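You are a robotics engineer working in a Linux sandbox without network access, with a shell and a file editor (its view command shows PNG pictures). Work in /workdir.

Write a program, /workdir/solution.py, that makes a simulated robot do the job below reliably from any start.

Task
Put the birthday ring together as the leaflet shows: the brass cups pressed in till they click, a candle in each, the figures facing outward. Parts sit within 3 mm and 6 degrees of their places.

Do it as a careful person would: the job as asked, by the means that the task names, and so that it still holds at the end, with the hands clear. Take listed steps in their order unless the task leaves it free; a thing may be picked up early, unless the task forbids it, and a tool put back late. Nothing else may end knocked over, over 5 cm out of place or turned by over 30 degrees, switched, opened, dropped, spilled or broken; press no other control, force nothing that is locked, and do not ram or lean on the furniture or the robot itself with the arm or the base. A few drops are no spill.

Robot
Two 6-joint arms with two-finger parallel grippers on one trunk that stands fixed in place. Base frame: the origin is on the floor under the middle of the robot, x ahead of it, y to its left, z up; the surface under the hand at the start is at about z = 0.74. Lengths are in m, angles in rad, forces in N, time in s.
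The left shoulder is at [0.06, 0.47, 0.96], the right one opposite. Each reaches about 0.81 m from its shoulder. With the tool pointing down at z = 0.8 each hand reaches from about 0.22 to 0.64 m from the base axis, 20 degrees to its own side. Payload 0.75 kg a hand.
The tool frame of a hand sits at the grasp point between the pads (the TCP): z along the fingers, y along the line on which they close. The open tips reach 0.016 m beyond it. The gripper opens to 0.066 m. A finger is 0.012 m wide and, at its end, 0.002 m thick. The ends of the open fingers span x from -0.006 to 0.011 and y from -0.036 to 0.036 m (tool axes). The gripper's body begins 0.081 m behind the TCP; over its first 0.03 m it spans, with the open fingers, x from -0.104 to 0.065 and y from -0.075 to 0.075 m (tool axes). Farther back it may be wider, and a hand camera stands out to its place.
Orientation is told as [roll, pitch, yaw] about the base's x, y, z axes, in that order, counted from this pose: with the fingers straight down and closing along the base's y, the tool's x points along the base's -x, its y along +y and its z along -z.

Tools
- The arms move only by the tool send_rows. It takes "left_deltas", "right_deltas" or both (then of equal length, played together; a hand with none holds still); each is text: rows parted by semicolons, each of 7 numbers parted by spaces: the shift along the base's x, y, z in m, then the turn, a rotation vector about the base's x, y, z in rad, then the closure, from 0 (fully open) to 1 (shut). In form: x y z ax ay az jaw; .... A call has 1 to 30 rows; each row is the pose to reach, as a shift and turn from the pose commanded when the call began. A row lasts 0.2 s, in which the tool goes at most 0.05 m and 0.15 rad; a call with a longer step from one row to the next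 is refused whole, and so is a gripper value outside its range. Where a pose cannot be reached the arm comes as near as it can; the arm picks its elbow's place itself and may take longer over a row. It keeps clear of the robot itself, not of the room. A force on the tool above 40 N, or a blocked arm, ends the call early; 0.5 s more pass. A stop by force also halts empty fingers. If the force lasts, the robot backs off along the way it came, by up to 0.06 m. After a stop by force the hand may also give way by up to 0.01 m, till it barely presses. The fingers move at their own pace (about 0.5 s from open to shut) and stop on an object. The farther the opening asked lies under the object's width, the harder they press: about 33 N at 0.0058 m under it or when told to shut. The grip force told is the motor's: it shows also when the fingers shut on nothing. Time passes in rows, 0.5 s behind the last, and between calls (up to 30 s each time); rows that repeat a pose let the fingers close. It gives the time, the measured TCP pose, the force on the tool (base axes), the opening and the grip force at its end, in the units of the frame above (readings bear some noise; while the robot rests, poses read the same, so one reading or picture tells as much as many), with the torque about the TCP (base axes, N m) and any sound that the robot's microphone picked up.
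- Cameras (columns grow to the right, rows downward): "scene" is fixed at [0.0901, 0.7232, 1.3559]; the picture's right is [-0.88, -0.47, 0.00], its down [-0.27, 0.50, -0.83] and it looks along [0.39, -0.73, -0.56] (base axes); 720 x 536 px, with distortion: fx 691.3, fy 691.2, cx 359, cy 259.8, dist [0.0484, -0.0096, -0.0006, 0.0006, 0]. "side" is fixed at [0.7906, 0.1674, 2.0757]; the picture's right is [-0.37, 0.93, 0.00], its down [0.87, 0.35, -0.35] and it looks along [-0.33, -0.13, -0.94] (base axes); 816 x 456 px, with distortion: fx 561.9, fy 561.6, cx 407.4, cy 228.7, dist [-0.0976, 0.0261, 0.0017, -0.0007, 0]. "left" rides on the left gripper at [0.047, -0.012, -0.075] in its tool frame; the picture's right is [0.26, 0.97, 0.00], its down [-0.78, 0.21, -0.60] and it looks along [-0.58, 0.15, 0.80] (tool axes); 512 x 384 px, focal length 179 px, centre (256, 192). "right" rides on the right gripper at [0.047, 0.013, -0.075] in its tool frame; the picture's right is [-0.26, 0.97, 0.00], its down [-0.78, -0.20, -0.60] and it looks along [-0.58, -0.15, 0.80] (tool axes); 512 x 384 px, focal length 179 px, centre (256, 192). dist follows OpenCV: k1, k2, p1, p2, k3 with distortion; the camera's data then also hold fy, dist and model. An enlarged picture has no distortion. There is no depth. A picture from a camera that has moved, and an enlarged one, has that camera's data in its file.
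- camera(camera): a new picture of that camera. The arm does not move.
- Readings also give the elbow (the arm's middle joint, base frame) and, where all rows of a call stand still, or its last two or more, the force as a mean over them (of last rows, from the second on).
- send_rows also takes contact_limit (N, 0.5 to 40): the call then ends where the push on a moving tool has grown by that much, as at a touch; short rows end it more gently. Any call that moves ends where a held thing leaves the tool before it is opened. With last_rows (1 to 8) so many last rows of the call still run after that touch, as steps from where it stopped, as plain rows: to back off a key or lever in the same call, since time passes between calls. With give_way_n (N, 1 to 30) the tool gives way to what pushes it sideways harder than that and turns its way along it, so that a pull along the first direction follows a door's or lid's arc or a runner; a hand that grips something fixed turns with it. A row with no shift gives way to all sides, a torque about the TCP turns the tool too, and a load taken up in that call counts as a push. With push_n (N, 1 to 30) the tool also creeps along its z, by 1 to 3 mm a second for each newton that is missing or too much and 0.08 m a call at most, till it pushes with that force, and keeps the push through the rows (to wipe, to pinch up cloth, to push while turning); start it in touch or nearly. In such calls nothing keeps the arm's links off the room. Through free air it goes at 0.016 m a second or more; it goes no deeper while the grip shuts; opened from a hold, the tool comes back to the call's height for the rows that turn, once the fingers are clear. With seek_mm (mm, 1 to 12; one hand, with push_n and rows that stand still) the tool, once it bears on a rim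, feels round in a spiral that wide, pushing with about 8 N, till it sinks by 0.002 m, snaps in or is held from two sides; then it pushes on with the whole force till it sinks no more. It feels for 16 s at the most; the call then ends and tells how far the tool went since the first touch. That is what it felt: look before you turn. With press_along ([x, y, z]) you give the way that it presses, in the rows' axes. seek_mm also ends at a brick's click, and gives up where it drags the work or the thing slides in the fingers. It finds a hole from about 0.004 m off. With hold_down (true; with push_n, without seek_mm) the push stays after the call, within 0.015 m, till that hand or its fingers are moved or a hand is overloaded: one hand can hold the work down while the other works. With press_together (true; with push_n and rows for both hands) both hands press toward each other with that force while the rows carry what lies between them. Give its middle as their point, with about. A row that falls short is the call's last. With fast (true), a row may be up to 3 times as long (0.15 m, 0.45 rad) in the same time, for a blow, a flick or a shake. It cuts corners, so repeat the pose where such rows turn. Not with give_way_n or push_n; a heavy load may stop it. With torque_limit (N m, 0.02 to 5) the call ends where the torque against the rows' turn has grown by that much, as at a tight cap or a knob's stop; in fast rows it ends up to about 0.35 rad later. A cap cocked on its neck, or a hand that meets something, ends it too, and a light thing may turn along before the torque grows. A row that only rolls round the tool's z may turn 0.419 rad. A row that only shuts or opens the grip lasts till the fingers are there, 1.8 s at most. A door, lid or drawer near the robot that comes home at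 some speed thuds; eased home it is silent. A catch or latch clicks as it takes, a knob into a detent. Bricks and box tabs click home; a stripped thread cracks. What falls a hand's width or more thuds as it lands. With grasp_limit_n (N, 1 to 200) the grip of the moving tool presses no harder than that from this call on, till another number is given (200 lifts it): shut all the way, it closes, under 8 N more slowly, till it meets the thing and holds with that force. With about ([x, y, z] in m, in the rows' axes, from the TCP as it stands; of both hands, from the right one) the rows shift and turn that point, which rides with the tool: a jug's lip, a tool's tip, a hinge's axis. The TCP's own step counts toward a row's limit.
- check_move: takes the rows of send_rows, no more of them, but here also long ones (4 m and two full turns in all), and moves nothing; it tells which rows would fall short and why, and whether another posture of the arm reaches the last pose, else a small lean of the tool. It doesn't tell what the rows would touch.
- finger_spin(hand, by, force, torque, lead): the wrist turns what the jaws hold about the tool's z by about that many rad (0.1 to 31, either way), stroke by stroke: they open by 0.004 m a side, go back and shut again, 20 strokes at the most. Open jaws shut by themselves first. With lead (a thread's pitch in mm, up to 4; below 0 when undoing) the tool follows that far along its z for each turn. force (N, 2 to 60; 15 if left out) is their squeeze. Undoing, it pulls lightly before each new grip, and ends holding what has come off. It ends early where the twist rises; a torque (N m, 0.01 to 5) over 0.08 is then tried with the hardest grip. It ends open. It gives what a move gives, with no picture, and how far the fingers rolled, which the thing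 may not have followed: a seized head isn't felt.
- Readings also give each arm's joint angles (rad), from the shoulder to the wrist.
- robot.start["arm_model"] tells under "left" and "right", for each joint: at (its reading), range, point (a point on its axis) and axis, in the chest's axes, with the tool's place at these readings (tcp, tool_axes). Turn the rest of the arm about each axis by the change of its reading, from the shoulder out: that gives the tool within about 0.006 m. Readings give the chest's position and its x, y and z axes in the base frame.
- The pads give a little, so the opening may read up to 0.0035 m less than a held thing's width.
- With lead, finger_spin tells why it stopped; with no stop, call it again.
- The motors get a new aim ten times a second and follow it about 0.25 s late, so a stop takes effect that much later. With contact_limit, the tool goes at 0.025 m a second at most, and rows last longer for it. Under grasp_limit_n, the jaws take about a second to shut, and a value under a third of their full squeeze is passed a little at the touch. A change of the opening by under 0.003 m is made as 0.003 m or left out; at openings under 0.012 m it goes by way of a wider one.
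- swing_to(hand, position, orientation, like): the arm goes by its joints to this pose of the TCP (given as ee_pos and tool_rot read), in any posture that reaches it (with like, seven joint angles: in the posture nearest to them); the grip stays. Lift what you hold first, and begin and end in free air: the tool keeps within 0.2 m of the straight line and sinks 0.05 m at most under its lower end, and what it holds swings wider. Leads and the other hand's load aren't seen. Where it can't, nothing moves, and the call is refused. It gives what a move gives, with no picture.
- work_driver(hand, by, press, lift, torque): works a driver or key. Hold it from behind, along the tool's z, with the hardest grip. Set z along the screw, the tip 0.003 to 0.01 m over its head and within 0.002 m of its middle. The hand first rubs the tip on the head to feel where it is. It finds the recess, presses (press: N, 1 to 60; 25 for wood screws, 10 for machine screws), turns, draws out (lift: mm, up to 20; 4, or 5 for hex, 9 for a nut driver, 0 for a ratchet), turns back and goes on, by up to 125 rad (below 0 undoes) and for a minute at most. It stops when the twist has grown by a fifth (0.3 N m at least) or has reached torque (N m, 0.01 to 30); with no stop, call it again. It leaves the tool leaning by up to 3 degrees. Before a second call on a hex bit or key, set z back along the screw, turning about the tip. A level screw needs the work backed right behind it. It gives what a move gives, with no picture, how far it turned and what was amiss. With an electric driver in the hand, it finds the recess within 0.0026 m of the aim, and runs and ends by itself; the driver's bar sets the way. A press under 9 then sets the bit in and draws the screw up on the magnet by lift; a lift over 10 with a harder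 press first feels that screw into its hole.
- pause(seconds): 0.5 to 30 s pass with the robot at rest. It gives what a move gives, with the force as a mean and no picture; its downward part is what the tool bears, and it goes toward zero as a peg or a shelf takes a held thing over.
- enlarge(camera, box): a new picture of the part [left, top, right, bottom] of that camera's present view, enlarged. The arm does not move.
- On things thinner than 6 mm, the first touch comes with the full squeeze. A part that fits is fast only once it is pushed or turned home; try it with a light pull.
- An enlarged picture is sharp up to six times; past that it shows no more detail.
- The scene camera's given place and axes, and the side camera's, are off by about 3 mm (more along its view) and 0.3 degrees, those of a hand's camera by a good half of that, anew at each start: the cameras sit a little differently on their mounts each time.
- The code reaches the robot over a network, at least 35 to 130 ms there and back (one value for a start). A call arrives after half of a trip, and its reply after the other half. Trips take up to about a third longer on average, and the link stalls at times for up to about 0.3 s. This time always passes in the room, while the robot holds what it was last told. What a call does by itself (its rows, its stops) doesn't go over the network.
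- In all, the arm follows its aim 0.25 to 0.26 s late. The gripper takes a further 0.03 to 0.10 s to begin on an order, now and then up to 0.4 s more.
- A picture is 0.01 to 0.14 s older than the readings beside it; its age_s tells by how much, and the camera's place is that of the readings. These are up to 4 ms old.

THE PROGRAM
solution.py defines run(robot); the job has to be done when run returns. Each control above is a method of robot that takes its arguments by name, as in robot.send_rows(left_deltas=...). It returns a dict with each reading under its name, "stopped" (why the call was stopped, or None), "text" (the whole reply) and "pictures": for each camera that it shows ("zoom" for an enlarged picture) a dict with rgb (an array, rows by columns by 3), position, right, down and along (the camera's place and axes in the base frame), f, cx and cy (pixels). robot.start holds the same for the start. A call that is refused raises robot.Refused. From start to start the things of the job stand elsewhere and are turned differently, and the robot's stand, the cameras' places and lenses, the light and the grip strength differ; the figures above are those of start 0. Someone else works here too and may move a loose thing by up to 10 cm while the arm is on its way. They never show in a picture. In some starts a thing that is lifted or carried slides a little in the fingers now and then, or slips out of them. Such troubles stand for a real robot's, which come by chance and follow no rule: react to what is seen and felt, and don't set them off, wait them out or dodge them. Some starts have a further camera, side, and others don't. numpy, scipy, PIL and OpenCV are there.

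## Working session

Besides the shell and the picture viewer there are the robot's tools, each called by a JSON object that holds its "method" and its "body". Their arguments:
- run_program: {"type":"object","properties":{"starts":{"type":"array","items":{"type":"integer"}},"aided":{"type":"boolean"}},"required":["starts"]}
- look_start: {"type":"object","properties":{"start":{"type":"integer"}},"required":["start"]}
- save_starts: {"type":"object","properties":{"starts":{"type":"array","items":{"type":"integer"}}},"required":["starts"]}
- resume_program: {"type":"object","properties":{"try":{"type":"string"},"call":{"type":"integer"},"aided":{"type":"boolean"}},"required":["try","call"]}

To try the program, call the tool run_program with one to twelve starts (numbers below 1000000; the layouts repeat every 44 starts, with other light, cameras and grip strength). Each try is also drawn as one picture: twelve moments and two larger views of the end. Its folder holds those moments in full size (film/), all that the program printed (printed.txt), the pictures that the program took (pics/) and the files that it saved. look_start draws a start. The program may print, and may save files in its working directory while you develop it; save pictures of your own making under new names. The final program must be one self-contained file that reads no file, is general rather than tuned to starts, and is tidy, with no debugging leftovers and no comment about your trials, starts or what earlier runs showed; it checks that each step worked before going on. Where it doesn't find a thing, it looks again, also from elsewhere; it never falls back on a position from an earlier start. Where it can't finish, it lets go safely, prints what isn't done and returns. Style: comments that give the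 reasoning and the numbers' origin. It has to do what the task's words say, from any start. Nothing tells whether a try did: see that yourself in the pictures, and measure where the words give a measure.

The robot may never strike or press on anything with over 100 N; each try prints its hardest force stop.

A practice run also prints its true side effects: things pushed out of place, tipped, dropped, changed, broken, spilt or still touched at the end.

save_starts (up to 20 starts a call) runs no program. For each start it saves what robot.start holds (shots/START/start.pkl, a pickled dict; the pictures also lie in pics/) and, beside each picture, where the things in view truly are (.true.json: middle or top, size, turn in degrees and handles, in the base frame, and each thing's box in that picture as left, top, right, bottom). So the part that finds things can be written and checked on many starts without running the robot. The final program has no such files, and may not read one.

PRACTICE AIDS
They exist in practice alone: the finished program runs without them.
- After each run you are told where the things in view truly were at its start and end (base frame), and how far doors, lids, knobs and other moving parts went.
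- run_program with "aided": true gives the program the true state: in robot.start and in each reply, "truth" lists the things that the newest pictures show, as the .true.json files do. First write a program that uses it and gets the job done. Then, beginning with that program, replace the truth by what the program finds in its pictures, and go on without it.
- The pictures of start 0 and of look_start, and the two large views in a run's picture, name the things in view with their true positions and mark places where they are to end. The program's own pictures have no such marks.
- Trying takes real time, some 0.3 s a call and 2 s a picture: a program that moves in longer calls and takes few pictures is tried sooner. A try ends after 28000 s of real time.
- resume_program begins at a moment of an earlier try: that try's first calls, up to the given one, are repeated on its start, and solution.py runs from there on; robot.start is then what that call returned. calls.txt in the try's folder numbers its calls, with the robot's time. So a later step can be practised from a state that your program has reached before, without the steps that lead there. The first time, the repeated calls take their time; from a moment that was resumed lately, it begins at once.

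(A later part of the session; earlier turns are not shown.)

```bash
cd /workdir; cat runs/025_start0/log.txt | cut -c1-220 | head -150
```

```text
STEP call 392 t 0 a cup in the red quarter ring [353.8  47.2] 178
  pick cup right lean -8 w 25.0 final True [ 372.3 -336.5] -> [277.1  78. ]
   fit o1 cup 0.35/154 [-0.4 -0.5 -0.  -0.  -0.1  0.4]
   fit o2 cup 0.99/157 [-2.1 -1.1 -0.   0.  -0.  10.8]
   fit o3 cup 1.00/148 [ 0.3 -0.8  0.6 -6.6 -3.8  0.1]
  picked True w 23.4
   fit o4 cup 0.95/125 [-0.1 -0.2  0.2 -1.7  2.4  0. ]
   fit o5 red 1.00/88 [ -3.   -3.2   0.   -0.1   0.  -16.3]
   dip 3 calls [ 0.3 -0.7 -3.7 -0.7 -1.2 -0.8] F [0.2, 0.8, 3.1]
   sink 2 calls, to seat 5.3 went [ 0.5  0.7 -6.   6.3 -3.8 -1.3] F [1.8, 3.0, 12.7]
   fit o6 red 1.00/95 [-0.5 -1.7  0.  -0.   0.1  2.6] cup 0.99/113 [-0.3 -0.3 -0.9  3.2  2.3 -1.8]
  inspected [    1.     -0.7    -0.5    13.8    -6.8 -3134. ]
STEP call 414 t 615 a cup in the red quarter ring [350.3  42.4] 178
   fit o7 red 0.96/175 [ 0.4  1.2  0.  -0.1 -0.  -3.4]
   dip 5 calls [-1.1  1.5 -2.5 12.   3.7  8.6] F [-9.8, 15.2, 4.2]
    >> 424 send_rows heard: snap
   press 32.0 clicked True [-0.   0.2 -1.3  6.1  1.8  0.1]
STEP call 425 t 637 a candle in the blue quarter ring [350.7  43.5] 178
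  pick candle right lean -24 w 12.0 final True [ 563.3 -108.8] -> [317.  -31.2]
   fit o8 candle 0.94/105 [ -0.2  -1.9   0.2 -11.1   3.6   9.6]
   fit o9 candle 0.79/105 [-0.2 -1.4 -0.2 -9.3  6.1 -0.4]
   fit o10 candle 0.82/107 [-0.3 -1.8  0.5 -7.4  7.6 -0.3]
  picked True w 10.4
   fit o11 candle 0.73/81 [ 0.2  0.  -0.1  4.  -3.4  0.3]
   fit o12 candle 0.68/79 [ 0.4  0.2 -0.5  8.5 -6.9  0.4]
   fit o13 blue 0.95/149 [ 0.4 -2.1  0.  -0.   0.1 45. ]
   dip 3 calls [-0.5 -0.5 -2.9 -6.1  8.2  2.2] F [-4.9, -5.8, 3.8]
   sink 2 calls, to seat 9.1 went [ 1.   2.4 -8.3  9.8 -1.4  1.9] F [-3.4, -4.3, 14.3]
   fit o14 blue 1.00/214 [ 1.1  0.9  0.  -0.1  0.2 -7.2] candle 0.96/80 [  0.5  -0.9  -0.6 -11.8   6.6  -1.8]
  inspected [   0.    -0.1    0.4   -2.2  -17.  1278.5]
STEP call 446 t 672 a candle in the green quarter ring [349.2  42.4] -180
  pick candle right lean -16 w 12.0 final True [ 563.2 -147. ] -> [426.    9.7]
   fit o15 candle 0.94/102 [-0.9 -3.7  0.8  2.7  1.3 14.1]
   fit o16 candle 0.90/105 [ -0.6  -1.7   0.1 -15.3  14.3  -0.6]
  picked True w 10.6
   fit o17 candle 0.96/75 [ 0.1  0.  -0.3  0.7 -0.7 -0.3]
   fit o18 green 1.00/113 [-0.4  0.8  0.  -0.1  0.1 21.1]
   dip 2 calls [ 1.6  2.2  2.9  9.  -2.3 -3. ] F [-14.7, -18.3, 4.9]
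   sink 1 calls, to seat 14.9 went [ 1.2  1.5 -0.2  5.5 -4.3  0.6] F [2.8, 4.0, 11.2]
   fit o19 candle 0.95/77 [ -0.6  -1.4   0.1 -25.9  16.   -0.3]
   fit o20 green 0.97/120 [ 0.2 -0.1  0.  -0.1  0.1 -3.1]
   dip 3 calls [-1.3 -1.5 -2.6 -2.2  6.5  0.5] F [-4.7, -4.7, 3.4]
   sink 2 calls, to seat 9.4 went [ 1.8  1.6 -9.2  5.4 -5.8  1.8] F [-0.9, -0.5, 11.5]
   fit o21 green 0.98/180 [ 0.7 -0.2  0.  -0.2  0.1  3.3] candle 0.96/75 [ 0.  -0.4 -1.5 -7.7  4.1  4.4]
  inspected [  -0.1    0.2   -0.    -6.2   -1.5 -280.2]
STEP call 470 t 704 a candle in the green quarter ring [349.7  42.9] -180
  pick candle right lean -24 w 12.0 final True [ 563.7 -185.8] -> [427.   72.8]
   fit o22 candle 0.93/106 [-0.9 -5.9  1.3  9.   6.7 -3.8]
  picked False w 26.5
STEP call 472 t 709 a candle in the green quarter ring [349.7  42.9] -180
  pick candle right lean -32 w 12.0 final True [ 562.8 -191.7] -> [427.   72.8]
   fit o23 candle 0.94/108 [-2.1  3.6  0.7 -5.5  2.4 -8.3]
  picked False w 26.5
STEP call 475 t 718 a candle in the green quarter ring [349.7  42.9] -180
  pick candle right lean -24 w 12.0 final True [ 560.6 -188.1] -> [427.   72.8]
   fit o24 candle 0.96/102 [ 0.1 -0.2  0.3 -0.9 -0.2 -1.7]
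   fit o25 candle 0.95/108 [-0.8  0.9  0.1 11.9 -1.6 -0.5]
  picked True w 10.4
   fit o26 candle 0.95/84 [ -0.2  -0.4   0.3 -13.7   9.1  -0. ]
   fit o27 green 0.98/55 [ 0.7  0.2 -0.   0.  -0.   2.6]
   dip 3 calls [ 1.3  0.9  2.9  7.  -0.3 -3.3] F [10.2, 13.7, 11.5]
   sink 1 calls, to seat 14.9 went [ 0.3  0.5  0.1  1.8 -0.8  0.1] F [-20.0, -23.9, 9.1]
   fit o28 candle 0.97/79 [ 0.  -0.2 -0.  -6.3  2.7 -0.1]
   fit o29 green 0.98/49 [ 0.3 -0.3 -0.   0.  -0.  -3.6]
   dip 3 calls [-2.1 -1.9 -6.4 -6.7  6.1 -2. ] F [-13.1, -18.8, 3.0]
   sink 2 calls, to seat 5.6 went [ 0.5  0.7 -5.   2.6 -3.7  3.1] F [-8.6, -11.9, 11.3]
   fit o30 green 0.99/74 [-0.1 -0.3  0.   0.1 -0.   1.8] candle 1.00/81 [  0.2  -0.5  -0.3 -15.2  13.9  -3.8]
  inspected [  -0.2   -0.1   -0.    -6.   -15.3 -790.6]
STEP call 499 t 747 a candle in the yellow quarter ring [350.7  42.5] -180
  pick candle right lean -24 w 12.0 final True [ 564.2 -225.8] -> [321.2 117.6]
   fit o31 candle 0.93/106 [-2.9 -0.9  1.3  9.7  5.3 15.4]
   fit o32 candle 0.90/105 [-1.   1.1  0.  13.6  5.6 -0.8]
  picked True w 10.4
   fit o33 candle 0.80/80 [ 0.   0.2 -0.1 -1.   2.2 -0.1]
   fit o34 candle 0.81/79 [ 0.1  0.2 -0.4 -8.   6.3 -0.2]
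   fit o35 yellow 0.99/148 [-1.9  0.5  0.   0.1  0.2 20.1]
   dip 5 calls [ 0.2 -1.  -3.9 -8.7  0.3 -1.7] F [-9.0, -18.4, 0.7]
   sink 2 calls, to seat 8.1 went [ 1.   2.2 -8.2  5.6 -1.9  1.8] F [0.0, 0.9, 8.7]
   fit o36 yellow 1.00/199 [ 0.1  0.7  0.   0.   0.2 -1.3] candle 0.96/80 [ 0.3 -0.3 -1.4 -6.5  6.9  2.2]
  inspected [    1.3     0.8    -0.5    -5.6    -7.3 -2372.3]
STEP call 520 t 780 a candle in the red quarter ring [348.9  43.7] -180
  pick candle right lean -8 w 12.0 final True [ 564.7 -265.7] -> [275.9  74.4]
   fit o37 candle 0.96/89 [-2.8 -2.3  1.5  9.5 15.8  4.1]
   fit o38 candle 0.93/92 [-0.5 -0.3  0.1  1.5  5.2 -0.3]
  picked True w 10.4
   fit o39 candle 0.64/66 [ 0.1 -0.1  0.1 -0.9 -0.4  0.1]
   fit o40 candle 0.64/66 [ 0.  -0.2  0.2  0.2 -0.8  0.1]
   fit o41 red 1.00/85 [-0.3 -0.6  0.   0.  -0.  18.7]
   dip 5 calls [-0.  -0.7 -0.8  2.8 -3.3  4.4] F [2.8, 6.2, 6.3]
   sink 3 calls, to seat 11.2 went [  0.5   1.5 -12.7   2.   -0.1   2.5] F [-2.6, -5.8, 11.0]
   fit o42 red 1.00/101 [ 0.2 -0.4  0.   0.   0.   1.3] candle 0.96/70 [ 0.1 -0.1 -0.7  1.3  1.6 -0.1]
  inspected [   1.1   -0.6    0.    -8.5    6.4 3130.2]
STEP call 541 t 809 a five in the yellow quarter ring [348.8  42.7] -180
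   fit o43 five 0.66/166 [ -2.9  -1.1  -0.   -0.2  -0.2 -24.3]
   fit o44 five 0.78/171 [-3.  -1.3 -0.1  0.2 -0.  -6.3]
  pick five right lean 16 w 12.0 final False [476.6 -51.6] -> [ 290. -115.]
   fit o45 five 0.93/120 [ -0.4   0.4  -0.   -0.    0.  -19. ]
   fit o46 five 0.61/70 [-0.2 -0.   0.1 -9.3 -2.   1.4]
   fit o47 five 0.67/67 [-0.2  0.5 -2.2 12.7  6.7  1.3]
  picked True w 11.3
   fit o48 five 0.78/65 [ 0.2  0.9 -0.1 15.4 -3.   0.9]
   fit o49 five 0.94/70 [  0.8   0.8  -0.2  12.5 -10.3   1. ]
   sink 2 calls, to seat 3.0 went [ 1.   1.8 -4.3  6.7 -6.9  3.3] F [-7.2, -10.7, 14.7]
   fit o50 five 0.96/115 [ 0.2 -0.3 -0.   0.1  0.   3.3]
STEP call 561 t 842 a five in the yellow quarter ring [348.8  42.7] -180
   fit o51 five 0.90/127 [-2.1  0.3 -0.   0.2 -0.3 -5.9]
   fit o52 five 0.70/126 [-2.2 -0.1 -0.   0.2 -0.2 -0.1]
  pick five left lean -16 w 12.0 final True [ 292.  -113.1] -> [382.1 117.5]
   fit o53 five 0.99/173 [-0.3 -0.9 -0.  -0.2 -0.2 -0.3]
   fit o54 five 0.96/96 [  0.3   0.4  -1.  -28.6  -7.5   2.5]
  picked True w 11.3
    >> 574 send_rows stopped in row 16 (left hand): the force on the tool passed its limit at 40 N (the readings are from after the stop); the commanded pose is now the measured one
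PRINT Trying again: the left arm was stopped on its way: stopped in row 16 (left hand): the force on the tool passed its limit at 40 N (the readings are from after the stop); the commanded pose is now the measured one.
GIVE UP holds True w 11.299999999999999
   dip 2 calls [  1.2   0.5  -1.9 -11.    7.5   5. ] F [2.2, -6.6, 5.0]
   sink 3 calls, to seat 13.1 went [  2.5  -1.3 -12.6 -10.   -0.2  -0.5] F [-2.9, 4.0, 9.6]
STEP call 585 t 884 a five in the yellow quarter ring [348.8  42.7] -180
   fit o55 five 0.92/133 [  3.2   1.2  -0.   -0.2   0.1 -13.4]
   fit o56 five 0.81/135 [ 3.2  0.5 -0.   0.3  0.2  0.4]
   fit o57 five 0.89/142 [ 3.7 -0.3 -0.  -0.1 -0.   2.6]
   fit o58 five 0.75/146 [ 3.7 -0.4  0.   0.1 -0.2 -6. ]
  pick five left lean -16 w 12.0 final True [ 291.9 -114.2] -> [382.1 117.5]
   fit o59 five 0.95/170 [ 3.5 -0.6 -0.   0.   0.1  5.8]
   fit o60 five 0.97/93 [ -0.1  -0.5   0.9 -13.1   5.6  -0.4]
  picked True w 11.3
    >> 602 send_rows stopped in row 16 (left hand): the force on the tool passed its limit at 40 N (the readings are from after the stop); the commanded pose is now the measured one
PRINT Trying again: the left arm was stopped on its way: stopped in row 16 (left hand): the force on the tool passed its limit at 40 N (the readings are from after the stop); the commanded pose is now the measured one.
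GIVE UP holds True w 11.299999999999999
   dip 5 calls [-1.1  0.5 -3.4  2.7 11.6  2.8] F [-6.3, 14.0, 3.0]
   sink 3 calls, to seat 11.6 went [  1.2  -2.9 -11.3 -12.3  -4.   -1.4] F [9.5, -23.6, 11.6]
STEP call 616 t 940 a five in the yellow quarter ring [348.8  42.7] -180
    >> 617 send_rows stopped in row 7 (left hand): the force on the tool passed its limit at 40 N (the readings are from after the stop); the commanded pose is now the measured one
PRINT Trying again: the left arm was stopped on its way: stopped in row 7 (left hand): the force on the tool passed its limit at 40 N (the readings are from after the stop); the commanded pose is now the measured one.
STEP call 617 t 942 a five in the yellow quarter ring [348.8  42.7] -180
    >> 620 send_rows stopped in row 4 (left hand): the force on the tool passed its limit at 40 N (the readings are from after the stop); the commanded pose is now the measured one
PRINT Trying again: the left arm was stopped on its way: stopped in row 4 (left hand): the force on the tool passed its limit at 40 N (the readings are from after the stop); the commanded pose is now the measured one.
STEP call 620 t 946 a five in the yellow quarter ring [348.8  42.7] -180
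   fit o61 five 0.91/137 [-0.9 -1.8 -0.  -0.2 -0.2  9. ]
   fit o62 five 0.77/137 [-0.8 -1.9  0.   0.3 -0.  15.3]
  pick five left lean -16 w 12.0 final True [ 295.8 -114.9] -> [382.1 117.5]
   fit o63 five 0.95/171 [-0.  -0.8  0.  -0.   0.1  7.9]
   fit o64 five 0.96/99 [ -0.4  -0.6   1.3 -10.2  10.1  -1.1]
  picked True w 11.5
   fit o65 five 0.79/70 [  2.1  -0.7  -0.2  -6.  -29.4   4.2]
   fit o66 five 0.97/69 [  3.8  -1.1  -2.9 -17.6 -65.7   4.5]
   fit o67 yellow 0.99/78 [ 1.   1.5  0.   0.   0.  -9.3]
   dip 5 calls [-1.   0.3 -1.8  0.5  3.1  3.1] F [-1.5, 2.0, 5.1]
   sink 3 calls, to seat 8.2 went [  2.1  -2.7  -9.7 -12.1  -8.3  -3.2] F [-3.0, 3.0, 15.9]
   fit o68 yellow 1.00/80 [-0.2 -1.8  0.   0.   0.  11. ] five 0.99/99 [  0.2   0.7  -1.4  10.1 -15.4   8.3]
PRINT Trying again: the five sits 3.3 mm and 1 degrees off its place.
```

```bash
cd /workdir; cat src/a_geometry.py src/b_shapes.py
```

```text
import cv2
import numpy as np
from scipy import ndimage

MM = 1e-3
DEG = np.pi / 180
TABLE = 0.74                       # height of the table top, from the robot's data sheet
UP = np.array([0.0, 0.0, 1.0])
DOWN = np.diag([-1.0, 1.0, -1.0])  # tool axes with the fingers straight down


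# ---------------------------------------------------------------- poses

def turn(vector):
    """Rotation matrix of a rotation vector."""
    return cv2.Rodrigues(np.asarray(vector, float))[0]


def turn_vector(R):
    """Rotation vector of a rotation matrix."""
    axis = 0.5 * np.array([R[2, 1] - R[1, 2], R[0, 2] - R[2, 0], R[1, 0] - R[0, 1]])
    sine, cosine = np.linalg.norm(axis), 0.5 * (np.trace(R) - 1)
    if cosine < -0.99:
        return cv2.Rodrigues(np.ascontiguousarray(R))[0].ravel()
    return axis * (np.arctan2(sine, cosine) / sine if sine > 1e-12 else 1.0)


def rotation(angle, i, j):
    """Rotations from axis i toward axis j, for one angle or an array of them."""
    R = np.tile(np.eye(3), np.shape(angle) + (1, 1))
    R[..., i, i] = R[..., j, j] = np.cos(angle)
    R[..., j, i], R[..., i, j] = np.sin(angle), -np.sin(angle)
    return R


def rot_x(angle):
    return rotation(angle, 1, 2)


def rot_y(angle):
    return rotation(angle, 2, 0)


def rot_z(angle):
    return rotation(angle, 0, 1)


def pose(R=None, p=(0, 0, 0)):
    T = np.eye(4)
    if R is not None:
        T[:3, :3] = R
    T[:3, 3] = p
    return T


def inverse(T):
    return pose(T[:3, :3].T, -T[:3, :3].T @ T[:3, 3])


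def apply(T, points):
    if T.ndim > 2:
        return points @ T[:, :3, :3].swapaxes(1, 2) + T[:, None, :3, 3]
    return np.asarray(points) @ T[:3, :3].T + T[:3, 3]


def shifted(T, shift):
    return pose(T[:3, :3], T[:3, 3] + shift)


def nudged(T, step):
    """T moved by a shift and a turn about its own origin, both in base axes."""
    return pose(turn(step[3:]) @ T[:3, :3], T[:3, 3] + step[:3])


def difference(T, origin):
    """The step for which nudged(origin, step) is T."""
    return np.r_[T[:3, 3] - origin[:3, 3], turn_vector(T[:3, :3] @ origin[:3, :3].T)]


def flat(x, y, yaw=0.0, z=TABLE):
    return pose(rot_z(yaw), (x, y, z))


def yaw_of(T):
    return np.arctan2(T[1, 0], T[0, 0])


def lean_of(T):
    """Angle between a thing's own z axis and the vertical."""
    return np.arccos(np.clip(T[2, 2], -1, 1))


def wrap(angle):
    return (angle + np.pi) % (2 * np.pi) - np.pi


def unit(v):
    return v / np.maximum(np.linalg.norm(v, axis=-1, keepdims=True), 1e-12)


def norm(v):
    return np.linalg.norm(v, axis=-1)


def cross(a, b):
    return np.stack([a[..., 1] * b[..., 2] - a[..., 2] * b[..., 1],
                     a[..., 2] * b[..., 0] - a[..., 0] * b[..., 2],
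                     a[..., 0] * b[..., 1] - a[..., 1] * b[..., 0]], -1)


def aligning(a, b):
    """The smallest rotation that takes the direction a to the direction b."""
    axis = cross(a, b)
    return turn(unit(axis) * np.arctan2(norm(axis), a @ b))
from a_geometry import *


# ---------------------------------------------------------------- shapes of the parts
# All sizes were measured in enlarged pictures of the parts. A part's origin lies under its
# middle, with z up. A quarter has y outward and its knob at +x; a figure's front faces -y.

class Solid:
    """A closed surface through a stack of rings, each running counter-clockwise."""

    def __init__(self, rings, colour):
        self.colour = colour
        self.rings = a = np.asarray(rings, float) * MM
        b = np.roll(a, -1, 1)
        self.quads = np.stack([a[:-1], b[:-1], b[1:], a[1:]], 2)
        caps = [np.broadcast_to(sign * cross(a[i], b[i]).sum(0), a[:1].shape)
                for i, sign in ((0, -1), (-1, 1))]
        self.normals = unit(np.concatenate([caps[0], cross(b[1:] - a[:-1], a[1:] - b[:-1]), caps[1]]))
        self.middles = np.concatenate([a[:1], self.quads.mean(2), a[-1:]])

    def facing(self, eye):
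        return ((eye - self.middles) * self.normals).sum(-1) > 0

    def contour(self, eye):
        """The edges between faces turned to the eye and faces turned away, solid on the left."""
        front = self.facing(eye)
        a, b = self.rings, np.roll(self.rings, -1, 1)
        above, below = front[1:] & ~front[:-1], front[:-1] & ~front[1:]
        side, before = front[1:-1], np.roll(front[1:-1], 1, 1)
        rising, falling = before & ~side, side & ~before
        return (np.concatenate([a[above], b[below], a[:-1][rising], a[1:][falling]]),
                np.concatenate([b[above], a[below], a[1:][rising], a[:-1][falling]]))


def arc(x, y, radius, start, end, count):
    angle = np.linspace(start, end, count) * DEG
    return np.c_[x + radius * np.cos(angle), y + radius * np.sin(angle)]


def lathe(profile, colour):
    circle = arc(0, 0, 1, 0, 360, 33)[:-1]
    return Solid([np.c_[circle * r, np.full(len(circle), z)] for r, z in profile], colour)


def plate(outline, colour):
    """A figure's plate: its outline in x and z, 12 mm thick."""
    x, z = np.asarray(outline, float).T
    return Solid([np.c_[x, np.full(len(x), y), z] for y in (6.0, -6.0)], colour)


RING_RADIUS = 82 * MM              # the circle through the holes; the ring is 44 mm wide
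RING_HEIGHT = 18 * MM
HOLES = np.array([[side * RING_RADIUS * np.sin(22.5 * DEG),
                   RING_RADIUS * (np.cos(22.5 * DEG) - 1), RING_HEIGHT] for side in (1, -1)])
HOLE_RADIUS = 8.25 * MM
CHAMFER = 0.8 * MM                 # on the upper edges of a quarter and of its holes
NEXT_QUARTER = pose(rot_z(np.pi / 2), (-RING_RADIUS, -RING_RADIUS, 0))
KNOB = (rot_z(45 * DEG) @ [82, -9, 0] - [0, 82, 0]) * MM
SOCKET = apply(NEXT_QUARTER, KNOB)


def quarter_outline(inset, gap=0.2, knob=7.5, neck=4.5, socket=8.0, slot=5.0, reach=9.0):
    """Outline in mm, drawn in the first quadrant round the ring's centre and then turned."""
    outer, inner, end = 104 - inset, 60 + inset, gap + inset
    knob, neck, socket, slot = knob - inset, neck - inset, socket + inset, slot + inset
    a, b = np.arcsin(end / outer) / DEG, np.arcsin(end / inner) / DEG
    k, s = np.arcsin(neck / knob) / DEG, np.arcsin(slot / socket) / DEG
    points = np.vstack([
        arc(0, 0, outer, a, 90 - a, 31), [[end, 82 + slot]],
        arc(reach, 82, socket, 180 - s, s - 180, 19), [[end, 82 - slot]],
        arc(0, 0, inner, 90 - b, b, 23), [[82 - neck, end]],
        arc(82, -reach, knob, 90 + k, 450 - k, 19), [[82 + neck, end]]])
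    return points @ rot_z(45 * DEG)[:2, :2].T - [0, 82]


def quarter_solids(colour):
    return [Solid([np.c_[o, np.full(len(o), z)] for o, z in
                   ((quarter_outline(0), 0), (quarter_outline(0), 17.2), (quarter_outline(0.8), 18))],
                  colour)]


def heart_outline():
    t = np.linspace(2.4, -2.4, 37)
    return np.c_[20.8 * np.sin(t) ** 3,
                 32.5 + 1.3 * (13 * np.cos(t) - 5 * np.cos(2 * t) - 2 * np.cos(3 * t) - np.cos(4 * t))]


def flower_outline():
    petals = [arc(12.7 * np.cos(a * DEG), 35.6 + 12.7 * np.sin(a * DEG), 8.7, a - 77, a + 77, 9)[:-1]
              for a in (-30, 30, 90, 150, 210)]
    return np.vstack(petals + [[[-8.5, 20.9], [-6.5, 17], [6.5, 17]]])


FIVE_OUTLINE = np.array([
    (7, 16.5), (10, 19.5), (12, 25), (12.5, 32), (12, 40), (10, 45.5), (7, 48), (3, 48.8), (0, 48.3),
    (-2.2, 46.5), (-2.2, 52.6), (11, 52.6), (11, 62), (-11.7, 62), (-12, 36.5), (-2.3, 36.5),
    (-2, 38.5), (0, 40.3), (2.2, 38), (2.2, 25.5), (0, 23.2), (-2.2, 25.5), (-2.3, 32), (-12.5, 32),
    (-12.3, 24), (-10.5, 19.5), (-7, 16.5)])
PEG = [(7, 0), (8, 1), (8, 11), (11, 11), (11, 14.5), (8, 17)]
CUP = [(7, 0), (8, 1), (8, 10), (10.5, 10), (12.5, 25)]
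# How far each part goes into its hole, a candle into its cup, or a knob into its socket.
DEPTH = {"cup": 10 * MM, "candle": 13 * MM, "five": 11 * MM, "flower": 11 * MM, "heart": 11 * MM}
CUP_HEIGHT, CUP_RIM, CUP_MOUTH = 25 * MM, 12.5 * MM, 7.4 * MM
CANDLE = [(6, 0), (6, 68), (1.5, 75)]

# A finger's cross-sections in the tool frame: z, x from and to, and y from and to beyond half
# the opening. They were fitted to the fingers' silhouettes in the hand cameras' pictures.
FINGER = np.array([(-72, -18, 17, 12, 27), (-58, -24, 20, 7.7, 28), (-50, -25, 29.5, 6.6, 25),
                   (-42, -22, 23.5, 5.2, 23), (-34, -17.5, 18.5, 4.1, 23), (0, -7.7, 12.7, 1.1, 7.1),
                   (16, -1, 7.3, 0.1, 1)])
OPEN = 66 * MM


def finger_solids(width, sections=FINGER):
    solids = []
    for side in (1, -1):
        rings = []
        for z, x0, x1, *across in sections:
            y0, y1 = sorted(side * (width / 2 / MM + y) for y in across)
            rings.append([(x0, y0, z), (x1, y0, z), (x1, y1, z), (x0, y1, z)])
        solids.append(Solid(rings, "dark"))
    return solids


SOLIDS = {colour: quarter_solids(colour) for colour in ("blue", "green", "yellow", "red")}
SOLIDS.update(cup=[lathe(CUP, "brass")], candle=[lathe(CANDLE, "wax")],
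              five=[plate(FIVE_OUTLINE, "purple"), lathe(PEG, "wood")],
              flower=[plate(flower_outline(), "orange"), lathe(PEG, "wood")],
              heart=[plate(heart_outline(), "pink"), lathe(PEG, "wood")],
              fingertips=finger_solids(OPEN, FINGER[-3:]))
QUARTERS = ("blue", "green", "yellow", "red")
FIGURES = ("five", "flower", "heart")
DEPTH.update(dict.fromkeys(QUARTERS, RING_HEIGHT))


def points_within(outline, spacing):
    """A grid of points (mm) that lie well inside an outline."""
    contour = np.asarray(outline, np.float32)
    steps = np.arange(-30, 31) * float(spacing)
    return np.array([(u, v) for u in steps for v in steps
                     if cv2.pointPolygonTest(contour, (u, v), True) > 1.5])


def core_points(kind):
    """Points inside the coloured body of a part."""
    if kind in QUARTERS:
        return np.insert(points_within(quarter_outline(0), 8), 2, 10, axis=1) * MM
    if kind == "candle":
        return np.outer(np.arange(15, 68, 4), UP) * MM
    if kind == "cup":
        section = points_within(CUP + [(-r, z) for r, z in CUP[::-1]], 4)
        return np.vstack([np.insert(section, axis, 0, axis=1) for axis in (0, 1)]) * MM
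    return np.insert(points_within(SOLIDS[kind][0].rings[0][:, ::2] / MM, 5), 1, 0, axis=1) * MM


def corners(kind):
    return np.vstack([solid.rings.reshape(-1, 3) for solid in SOLIDS[kind]])


def resting_poses(kind):
    """The ways in which a part can rest on the table, upright first."""
    tips = {"cup": (0, 80, 180), "candle": (0, 90)}.get(kind, (0,) if kind in QUARTERS else (0, 97, -97))
    poses = [pose(rot_x(tip * DEG)) for tip in tips]
    poses = [shifted(T, UP * (TABLE - apply(T, corners(kind))[:, 2].min())) for T in poses]
    if kind == "candle":
        poses[0][2, 3] += 4 * MM   # in its rack a candle stands 5 mm over the table
    return poses


COUNTS = dict.fromkeys(QUARTERS + FIGURES, 1) | {"cup": 5, "candle": 5}
CORES = {kind: core_points(kind) for kind in COUNTS}
```

```bash
cd /workdir; cat src/c_vision.py
```

```text
from b_shapes import *


# ---------------------------------------------------------------- pictures

# Hue and strength of each colour in the plane (log R/G, log B/G), with the table as white:
# hue, half width of the hue (degrees), and the strengths between which it is that colour.
COLOURS = {"blue": (134, 22, 0.20, 9), "green": (-138, 25, 0.20, 9), "yellow": (-78, 13, 0.36, 9),
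           "red": (-2, 14, 0.36, 9), "brass": (-73, 15, 0.40, 9), "orange": (-48, 13, 0.48, 9),
           "pink": (17, 20, 0.20, 0.62), "purple": (63, 20, 0.22, 9), "wax": (-72, 11, 0.14, 0.42),
           "wood": (-58, 22, 0.16, 0.70)}


def chroma(rgb):
    level = np.log(rgb + 8.0)      # the 8 keeps the grain of dark pixels from counting as colour
    return level[..., 0] - level[..., 1], level[..., 2] - level[..., 1]


def likeness(rgb, colour):
    """How much white-balanced pixels look like a colour, from 0 to 1."""
    hue, width, weakest, strongest = COLOURS[colour]
    a, b = chroma(rgb)
    strength = np.hypot(a, b)
    off = np.abs(wrap(np.arctan2(b, a) - hue * DEG)) / (width * DEG)
    return (np.clip(2.0 - 1.5 * off, 0, 1) * np.clip((strength / weakest - 0.7) / 0.6, 0, 1)
            * np.clip((1.15 - strength / strongest) / 0.3, 0, 1))


class View:
    """A picture with its camera; T takes camera axes (right, down, along) to the base frame."""

    def __init__(self, picture, white):
        self.T = pose(np.c_[picture["right"], picture["down"], picture["along"]], picture["position"])
        u, _, vt = np.linalg.svd(self.T[:3, :3])
        self.T[:3, :3] = u @ vt
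        self.f = picture["f"]
        self.centre = np.array([picture["cx"], picture["cy"]]) - 0.5
        self.raw = np.asarray(picture["rgb"])
        self.size = np.array(self.raw.shape[1::-1])
        self.hidden = np.zeros(self.raw.shape[:2], np.uint8)
        self.balance(white)

    def balance(self, white):
        # Burnt-out pixels have lost the light's colour cast, so they are left as they are.
        rgb = cv2.GaussianBlur(self.raw.astype(np.float32), (0, 0), 0.6)
        burnt = np.clip((rgb.min(2, keepdims=True) - 205) / 45, 0, 1)
        self.rgb = (rgb / (white + burnt * (1 - white))).astype(np.float32)
        self.maps = {}

    def likeness(self, colour):
        if colour not in self.maps:
            self.maps[colour] = (255 * likeness(self.rgb, colour)).astype(np.uint8)
        return self.maps[colour].astype(np.float32) / 255

    def project(self, points):
        local = (points - self.T[:3, 3]) @ self.T[:3, :3]
        return local[..., :2] / np.maximum(local[..., 2:], 0.003) * self.f + self.centre

    def depth(self, points):
        return (points - self.T[:3, 3]) @ self.T[:3, 2]

    def ray(self, pixels):
        d = (np.asarray(pixels, float) - self.centre) / self.f
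        return np.concatenate([d, np.ones_like(d[..., :1])], -1) @ self.T[:3, :3].T

    def on_plane(self, pixels, z):
        d = self.ray(pixels)
        return self.T[:3, 3] + d * ((z - self.T[2, 3]) / np.minimum(d[..., 2:], -1e-3))

    def inside(self, pixels, border=0):
        return ((pixels >= border) & (pixels <= self.size - 1 - border)).all(-1)

    def sample(self, pixels, image=None):
        """The picture's values on a two-dimensional array of pixels."""
        return cv2.remap(self.rgb if image is None else image, pixels.astype(np.float32), None,
                         cv2.INTER_LINEAR, borderMode=cv2.BORDER_REPLICATE)

    def lookup(self, mask, pixels):
        u, v = np.clip(np.rint(pixels), 0, self.size - 1).astype(int).T
        return mask[v, u] > 0

    def draw(self, solids, T):
        """The silhouette of solids at the pose T."""
        mask = np.zeros_like(self.hidden)
        eye = apply(inverse(T), self.T[:3, 3])
        for solid in solids:
            front = solid.facing(eye)
            corners = [solid.rings[i][None] for i in (0, -1) if front[i, 0]]
            for faces in corners + [solid.quads[front[1:-1]]]:
                points = apply(T, faces)
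                points = points[(self.depth(points) > 0.003).all(-1)]
                pixels = np.rint(np.clip(self.project(points), -3000, 3000) * 8).astype(np.int32)
                shown = ((pixels.max(1) > 0) & (pixels.min(1) < 8 * self.size)).all(-1)
                for polygon in pixels[shown]:
                    cv2.fillPoly(mask, [polygon], 1, shift=3)
        return mask


def table_white(rgb):
    """The light's colour cast, taken from the commonest pale colour in a picture."""
    pixels = rgb[::3, ::3].reshape(-1, 3).astype(np.float32)
    pixels = pixels[(pixels.min(1) > 85) & (pixels.max(1) < 245)]
    if len(pixels) < 200:
        return np.ones(3, np.float32)
    a, b = chroma(pixels)
    near = np.hypot(a - 0.04, b + 0.06) < 0.2
    for _ in range(4):
        if near.sum() < 100:
            return np.ones(3, np.float32)
        near = np.hypot(a - np.median(a[near]), b - np.median(b[near])) < 0.05
    return np.median(pixels[near] / pixels[near].mean(1, keepdims=True), 0)


# ---------------------------------------------------------------- fitting shapes to pictures

def spread(shift, tilt, axes=np.eye(3)):
    """Information matrix of a pose from its standard deviations along and about some axes."""
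    blocks = [axes @ np.diag(1.0 / np.square(np.broadcast_to(s, 3))) @ axes.T for s in (shift, tilt)]
    return np.block([[blocks[0], np.zeros((3, 3))], [np.zeros((3, 3)), blocks[1]]])


class Body:
    """A shape whose pose is being fitted, with what was known of that pose before.

    Sunk is the length of its foot that may be hidden in a hole.
    """

    def __init__(self, kind, T, prior, sunk=-1.0):
        self.kind, self.T, self.before, self.prior, self.sunk = kind, T.copy(), T.copy(), prior, sunk
        self.count = self.matched = 0

    @property
    def score(self):
        """The share of the outline in view that lies on edges of the right colour."""
        return self.matched / max(self.count, 12)


def outline_points(view, body, cover, low_cover, spacing=4.0):
    """Points on a body's outline: places, outward normals in the picture, and their colours.

    Cover marks the pixels where something hides the body, low_cover where only its foot.
    """
    solids = SOLIDS[body.kind]
    eye = apply(inverse(body.T), view.T[:3, 3])
    own = view.draw(solids, body.T)
    found = []
    for solid in solids:
        a, b = (apply(body.T, ends) for ends in solid.contour(eye))
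        keep = (view.depth(a) > 0.01) & (view.depth(b) > 0.01)
        a, b = a[keep], b[keep]
        along = view.project(b) - view.project(a)
        length = np.minimum(norm(along), 300)
        ends = np.cumsum(length)
        if len(ends) == 0 or ends[-1] < spacing:
            continue
        at = np.arange(spacing / 2, ends[-1], max(spacing, ends[-1] / 400))
        edge = np.searchsorted(ends, at)
        points = b[edge] + (a - b)[edge] * ((ends[edge] - at) / length[edge])[:, None]
        normals = unit(along[edge])[:, ::-1] * [-1, 1]
        keep = (~view.lookup(own, view.project(points) + 2.0 * normals)
                & ((points - body.T[:3, 3]) @ body.T[:3, 2] > body.sunk))
        found.append((points[keep], normals[keep], solid.colour))
    if body.kind in QUARTERS:
        found += [hole_points(view, body.T, hole, spacing) for hole in HOLES]
    if body.kind == "cup" and eye[2] > 0.5 * norm(eye) and view.f / norm(eye) > 2500:
        # From close above, a cup's wall mirrors what lies round it, and only its edges tell.
        points, normals, _ = found[0]
        wall = apply(inverse(body.T), points)[:, 2] < CUP_HEIGHT - 0.5 * MM
        found = [(points[wall], normals[wall], "any")]
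        for radius in (CUP_RIM, CUP_MOUTH):
            out = round_about(view.f * radius / norm(eye), spacing)
            found.append((*circle_points(view, body.T, out * radius + UP * CUP_HEIGHT, out), "any"))
    result = []
    for points, normals, colour in found:
        pixels = view.project(points)
        keep = (view.inside(pixels, 4) & ~view.lookup(cover, pixels)
                & ~(view.lookup(low_cover, pixels) & (points[:, 2] < TABLE + RING_HEIGHT - 4 * MM)))
        if keep.any():
            result.append((points[keep], normals[keep], colour))
    return result


def hole_points(view, T, hole, spacing):
    """The rim of a hole's dark bore, which on the near side may hide behind the chamfer."""
    eye = apply(inverse(T), view.T[:3, 3]) - hole
    size = view.f * HOLE_RADIUS / norm(eye)
    if eye[2] < 0.3 * norm(eye) or size < 5 or view.depth(apply(T, hole)) < 0.02:
        return np.zeros((0, 3)), np.zeros((0, 2)), "dark"
    out = round_about(size, spacing)
    upper = (out @ eye - HOLE_RADIUS > eye[2])[:, None]
    local = hole + out * HOLE_RADIUS + np.where(upper, out * CHAMFER, -UP * CHAMFER)
    return *circle_points(view, T, local, out), "dark"


def round_about(size, spacing):
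    """Level directions that are evenly spaced round a circle of this radius in pixels."""
    angle = np.linspace(0, 2 * np.pi, int(np.clip(2 * np.pi * size / spacing, 8, 48)), endpoint=False)
    return np.c_[np.cos(angle), np.sin(angle), 0 * angle]


def circle_points(view, T, local, out):
    points = apply(T, local)
    along = view.project(apply(T, local + 0.1 * MM * cross(UP, out))) - view.project(points)
    return points, unit(along)[:, ::-1] * [-1, 1]


def find_edges(view, pixels, normals, colour, reach):
    """For each outline point, the distance along its normal to the best edge, and its quality."""
    half = 2
    step = max(reach / 24, 1.0)
    count = int(np.ceil(reach / step))
    t = np.arange(-count - half - 1, count + half + 2) * step
    line = pixels[:, None] + t[None, :, None] * normals[:, None]
    across = (normals[:, ::-1] * [-1, 1])[:, None]
    rgb = (view.sample(line - across) + view.sample(line) + view.sample(line + across)) / 3
    index = np.arange(half + 1, len(t) - half - 1)
    inner, outer = rgb[:, index - half], rgb[:, index + half]
    level = np.log(rgb + 12)
    slope = norm(level[:, index + 1] - level[:, index - 1])
    strength = slope / (slope + 0.12)
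    if colour == "any":
        quality = strength ** 2
    elif colour == "dark":
        fits = np.clip((np.log(outer.sum(-1) + 30) - np.log(inner.sum(-1) + 30)) / 0.25, 0, 1)
        quality = strength * fits
    else:
        like = likeness(rgb, colour)
        within = np.maximum(like[:, index - half], like[:, index - half - 1])
        beyond = np.minimum(like[:, index + half], like[:, index + half + 1])
        # Against a background of a like colour only the edge itself tells, so it counts less.
        quality = strength * within * (1 - 0.7 * beyond)
    best = np.argmax(quality * (1 - 0.35 * (t[index] / (count * step)) ** 2), 1)
    rows = np.arange(len(best))
    # The edge lies where the blend from the inner to the outer colour changes fastest.
    blend = (rgb * unit(outer - inner)[rows, best][:, None]).sum(-1)
    rise = np.maximum(np.diff(blend, axis=1), 0)
    window = index[best][:, None] + np.arange(-half, half)
    weight = rise[rows[:, None], window] ** 2 + 1e-9
    offset = ((t[window] + step / 2) * weight).sum(1) / weight.sum(1)
    return offset, quality[rows, best]


def fit(views, bodies, camera_prior=None, others=(), reaches=(12, 6, 3, 3)):
    """Move the bodies, and the camera if it has a prior, till outlines lie on the edges seen.

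    With a camera prior, all views come from one place. The search narrows through reaches (pixels).
    Others are (kind, pose) of things that may stand in front. Returns the information matrix.
    """
    start = views[0].T.copy()
    size = 6 * (len(bodies) + 1)
    for reach in reaches:
        matches = []
        for view in views:
            eye = view.T[:3, 3]
            things = [(b.kind, b.T, b) for b in bodies] + [(kind, T, None) for kind, T in others]
            things.sort(key=lambda thing: nearness(thing[0], thing[1], eye))
            cover = view.hidden.copy()
            masks = [view.draw(SOLIDS[kind], T) for kind, T, _ in things]
            low = [lies_low(kind, T) for kind, T, _ in things]
            for i, (_, _, body) in enumerate(things):
                if body is not None:
                    low_cover = sum((mask for j, mask in enumerate(masks) if low[i] and low[j] and j != i),
                                    np.zeros_like(cover))
                    for points, normals, colour in outline_points(view, body, cover, low_cover):
                        pixels = view.project(points)
                        offset, quality = find_edges(view, pixels, normals, colour, reach)
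                        matches.append((view, body, apply(inverse(body.T), points), normals,
                                        pixels + offset[:, None] * normals, quality))
                if not low[i]:
                    cover |= cv2.dilate(masks[i], np.ones((5, 5), np.uint8))
        for softness in (0.6, 0.3, 0.15):
            H, g = np.zeros((size, size)), np.zeros(size)
            H[:6, :6] = np.eye(6) * 1e14 if camera_prior is None else camera_prior
            g[:6] = -H[:6, :6] @ difference(views[0].T, start)
            for i, body in enumerate(bodies):
                k = slice(6 * i + 6, 6 * i + 12)
                H[k, k], g[k] = body.prior, -body.prior @ difference(body.T, body.before)
                body.count = body.matched = 0
            for view, body, local, normals, edges, quality in matches:
                points = apply(body.T, local)
                pixels = view.project(points)
                miss = ((edges - pixels) * normals).sum(1)
                slant = ((pixels - view.centre) * normals).sum(1, keepdims=True)
                push = np.c_[normals * view.f, -slant] @ view.T[:3, :3].T / view.depth(points)[:, None]
                J = np.c_[-push, -cross(points - view.T[:3, 3], push),
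                          push, cross(points - body.T[:3, 3], push)]
                # An edge is good to about a pixel, and a shape to 0.2 mm; neighbours err alike.
                grain = np.hypot(0.7, 0.2 * MM * view.f / view.depth(points))
                scale = np.maximum(grain, softness * reach)
                weight = (np.clip((quality - 0.08) / 0.3, 0, 1) / (1 + (miss / scale) ** 2) ** 2
                          / (2 * scale) ** 2)
                k = np.r_[0:6, 6 * bodies.index(body) + 6 + np.arange(6)]
                H[np.ix_(k, k)] += J.T @ (J * weight[:, None])
                g[k] += J.T @ (weight * miss)
                body.count += len(miss)
                body.matched += int(((np.abs(miss) < 2 * grain) & (quality > 0.15)).sum())
            step = np.linalg.solve(H, g)
            if camera_prior is not None:
                camera = nudged(views[0].T, step[:6])
                for view in views:
                    view.T = camera
            for i, body in enumerate(bodies):
                body.T = nudged(body.T, step[6 * i + 6:6 * i + 12])
    return H


def lies_low(kind, T):
    return kind in QUARTERS and T[2, 3] < TABLE + 4 * MM


def nearness(kind, T, eye):
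    """Sorts things from front to back; quarters on the table lie under everything else."""
    if lies_low(kind, T):
        return 10.0
    return norm(T[:2, 3] - eye[:2]) - 5 * max(T[2, 3] - TABLE, 0)
```

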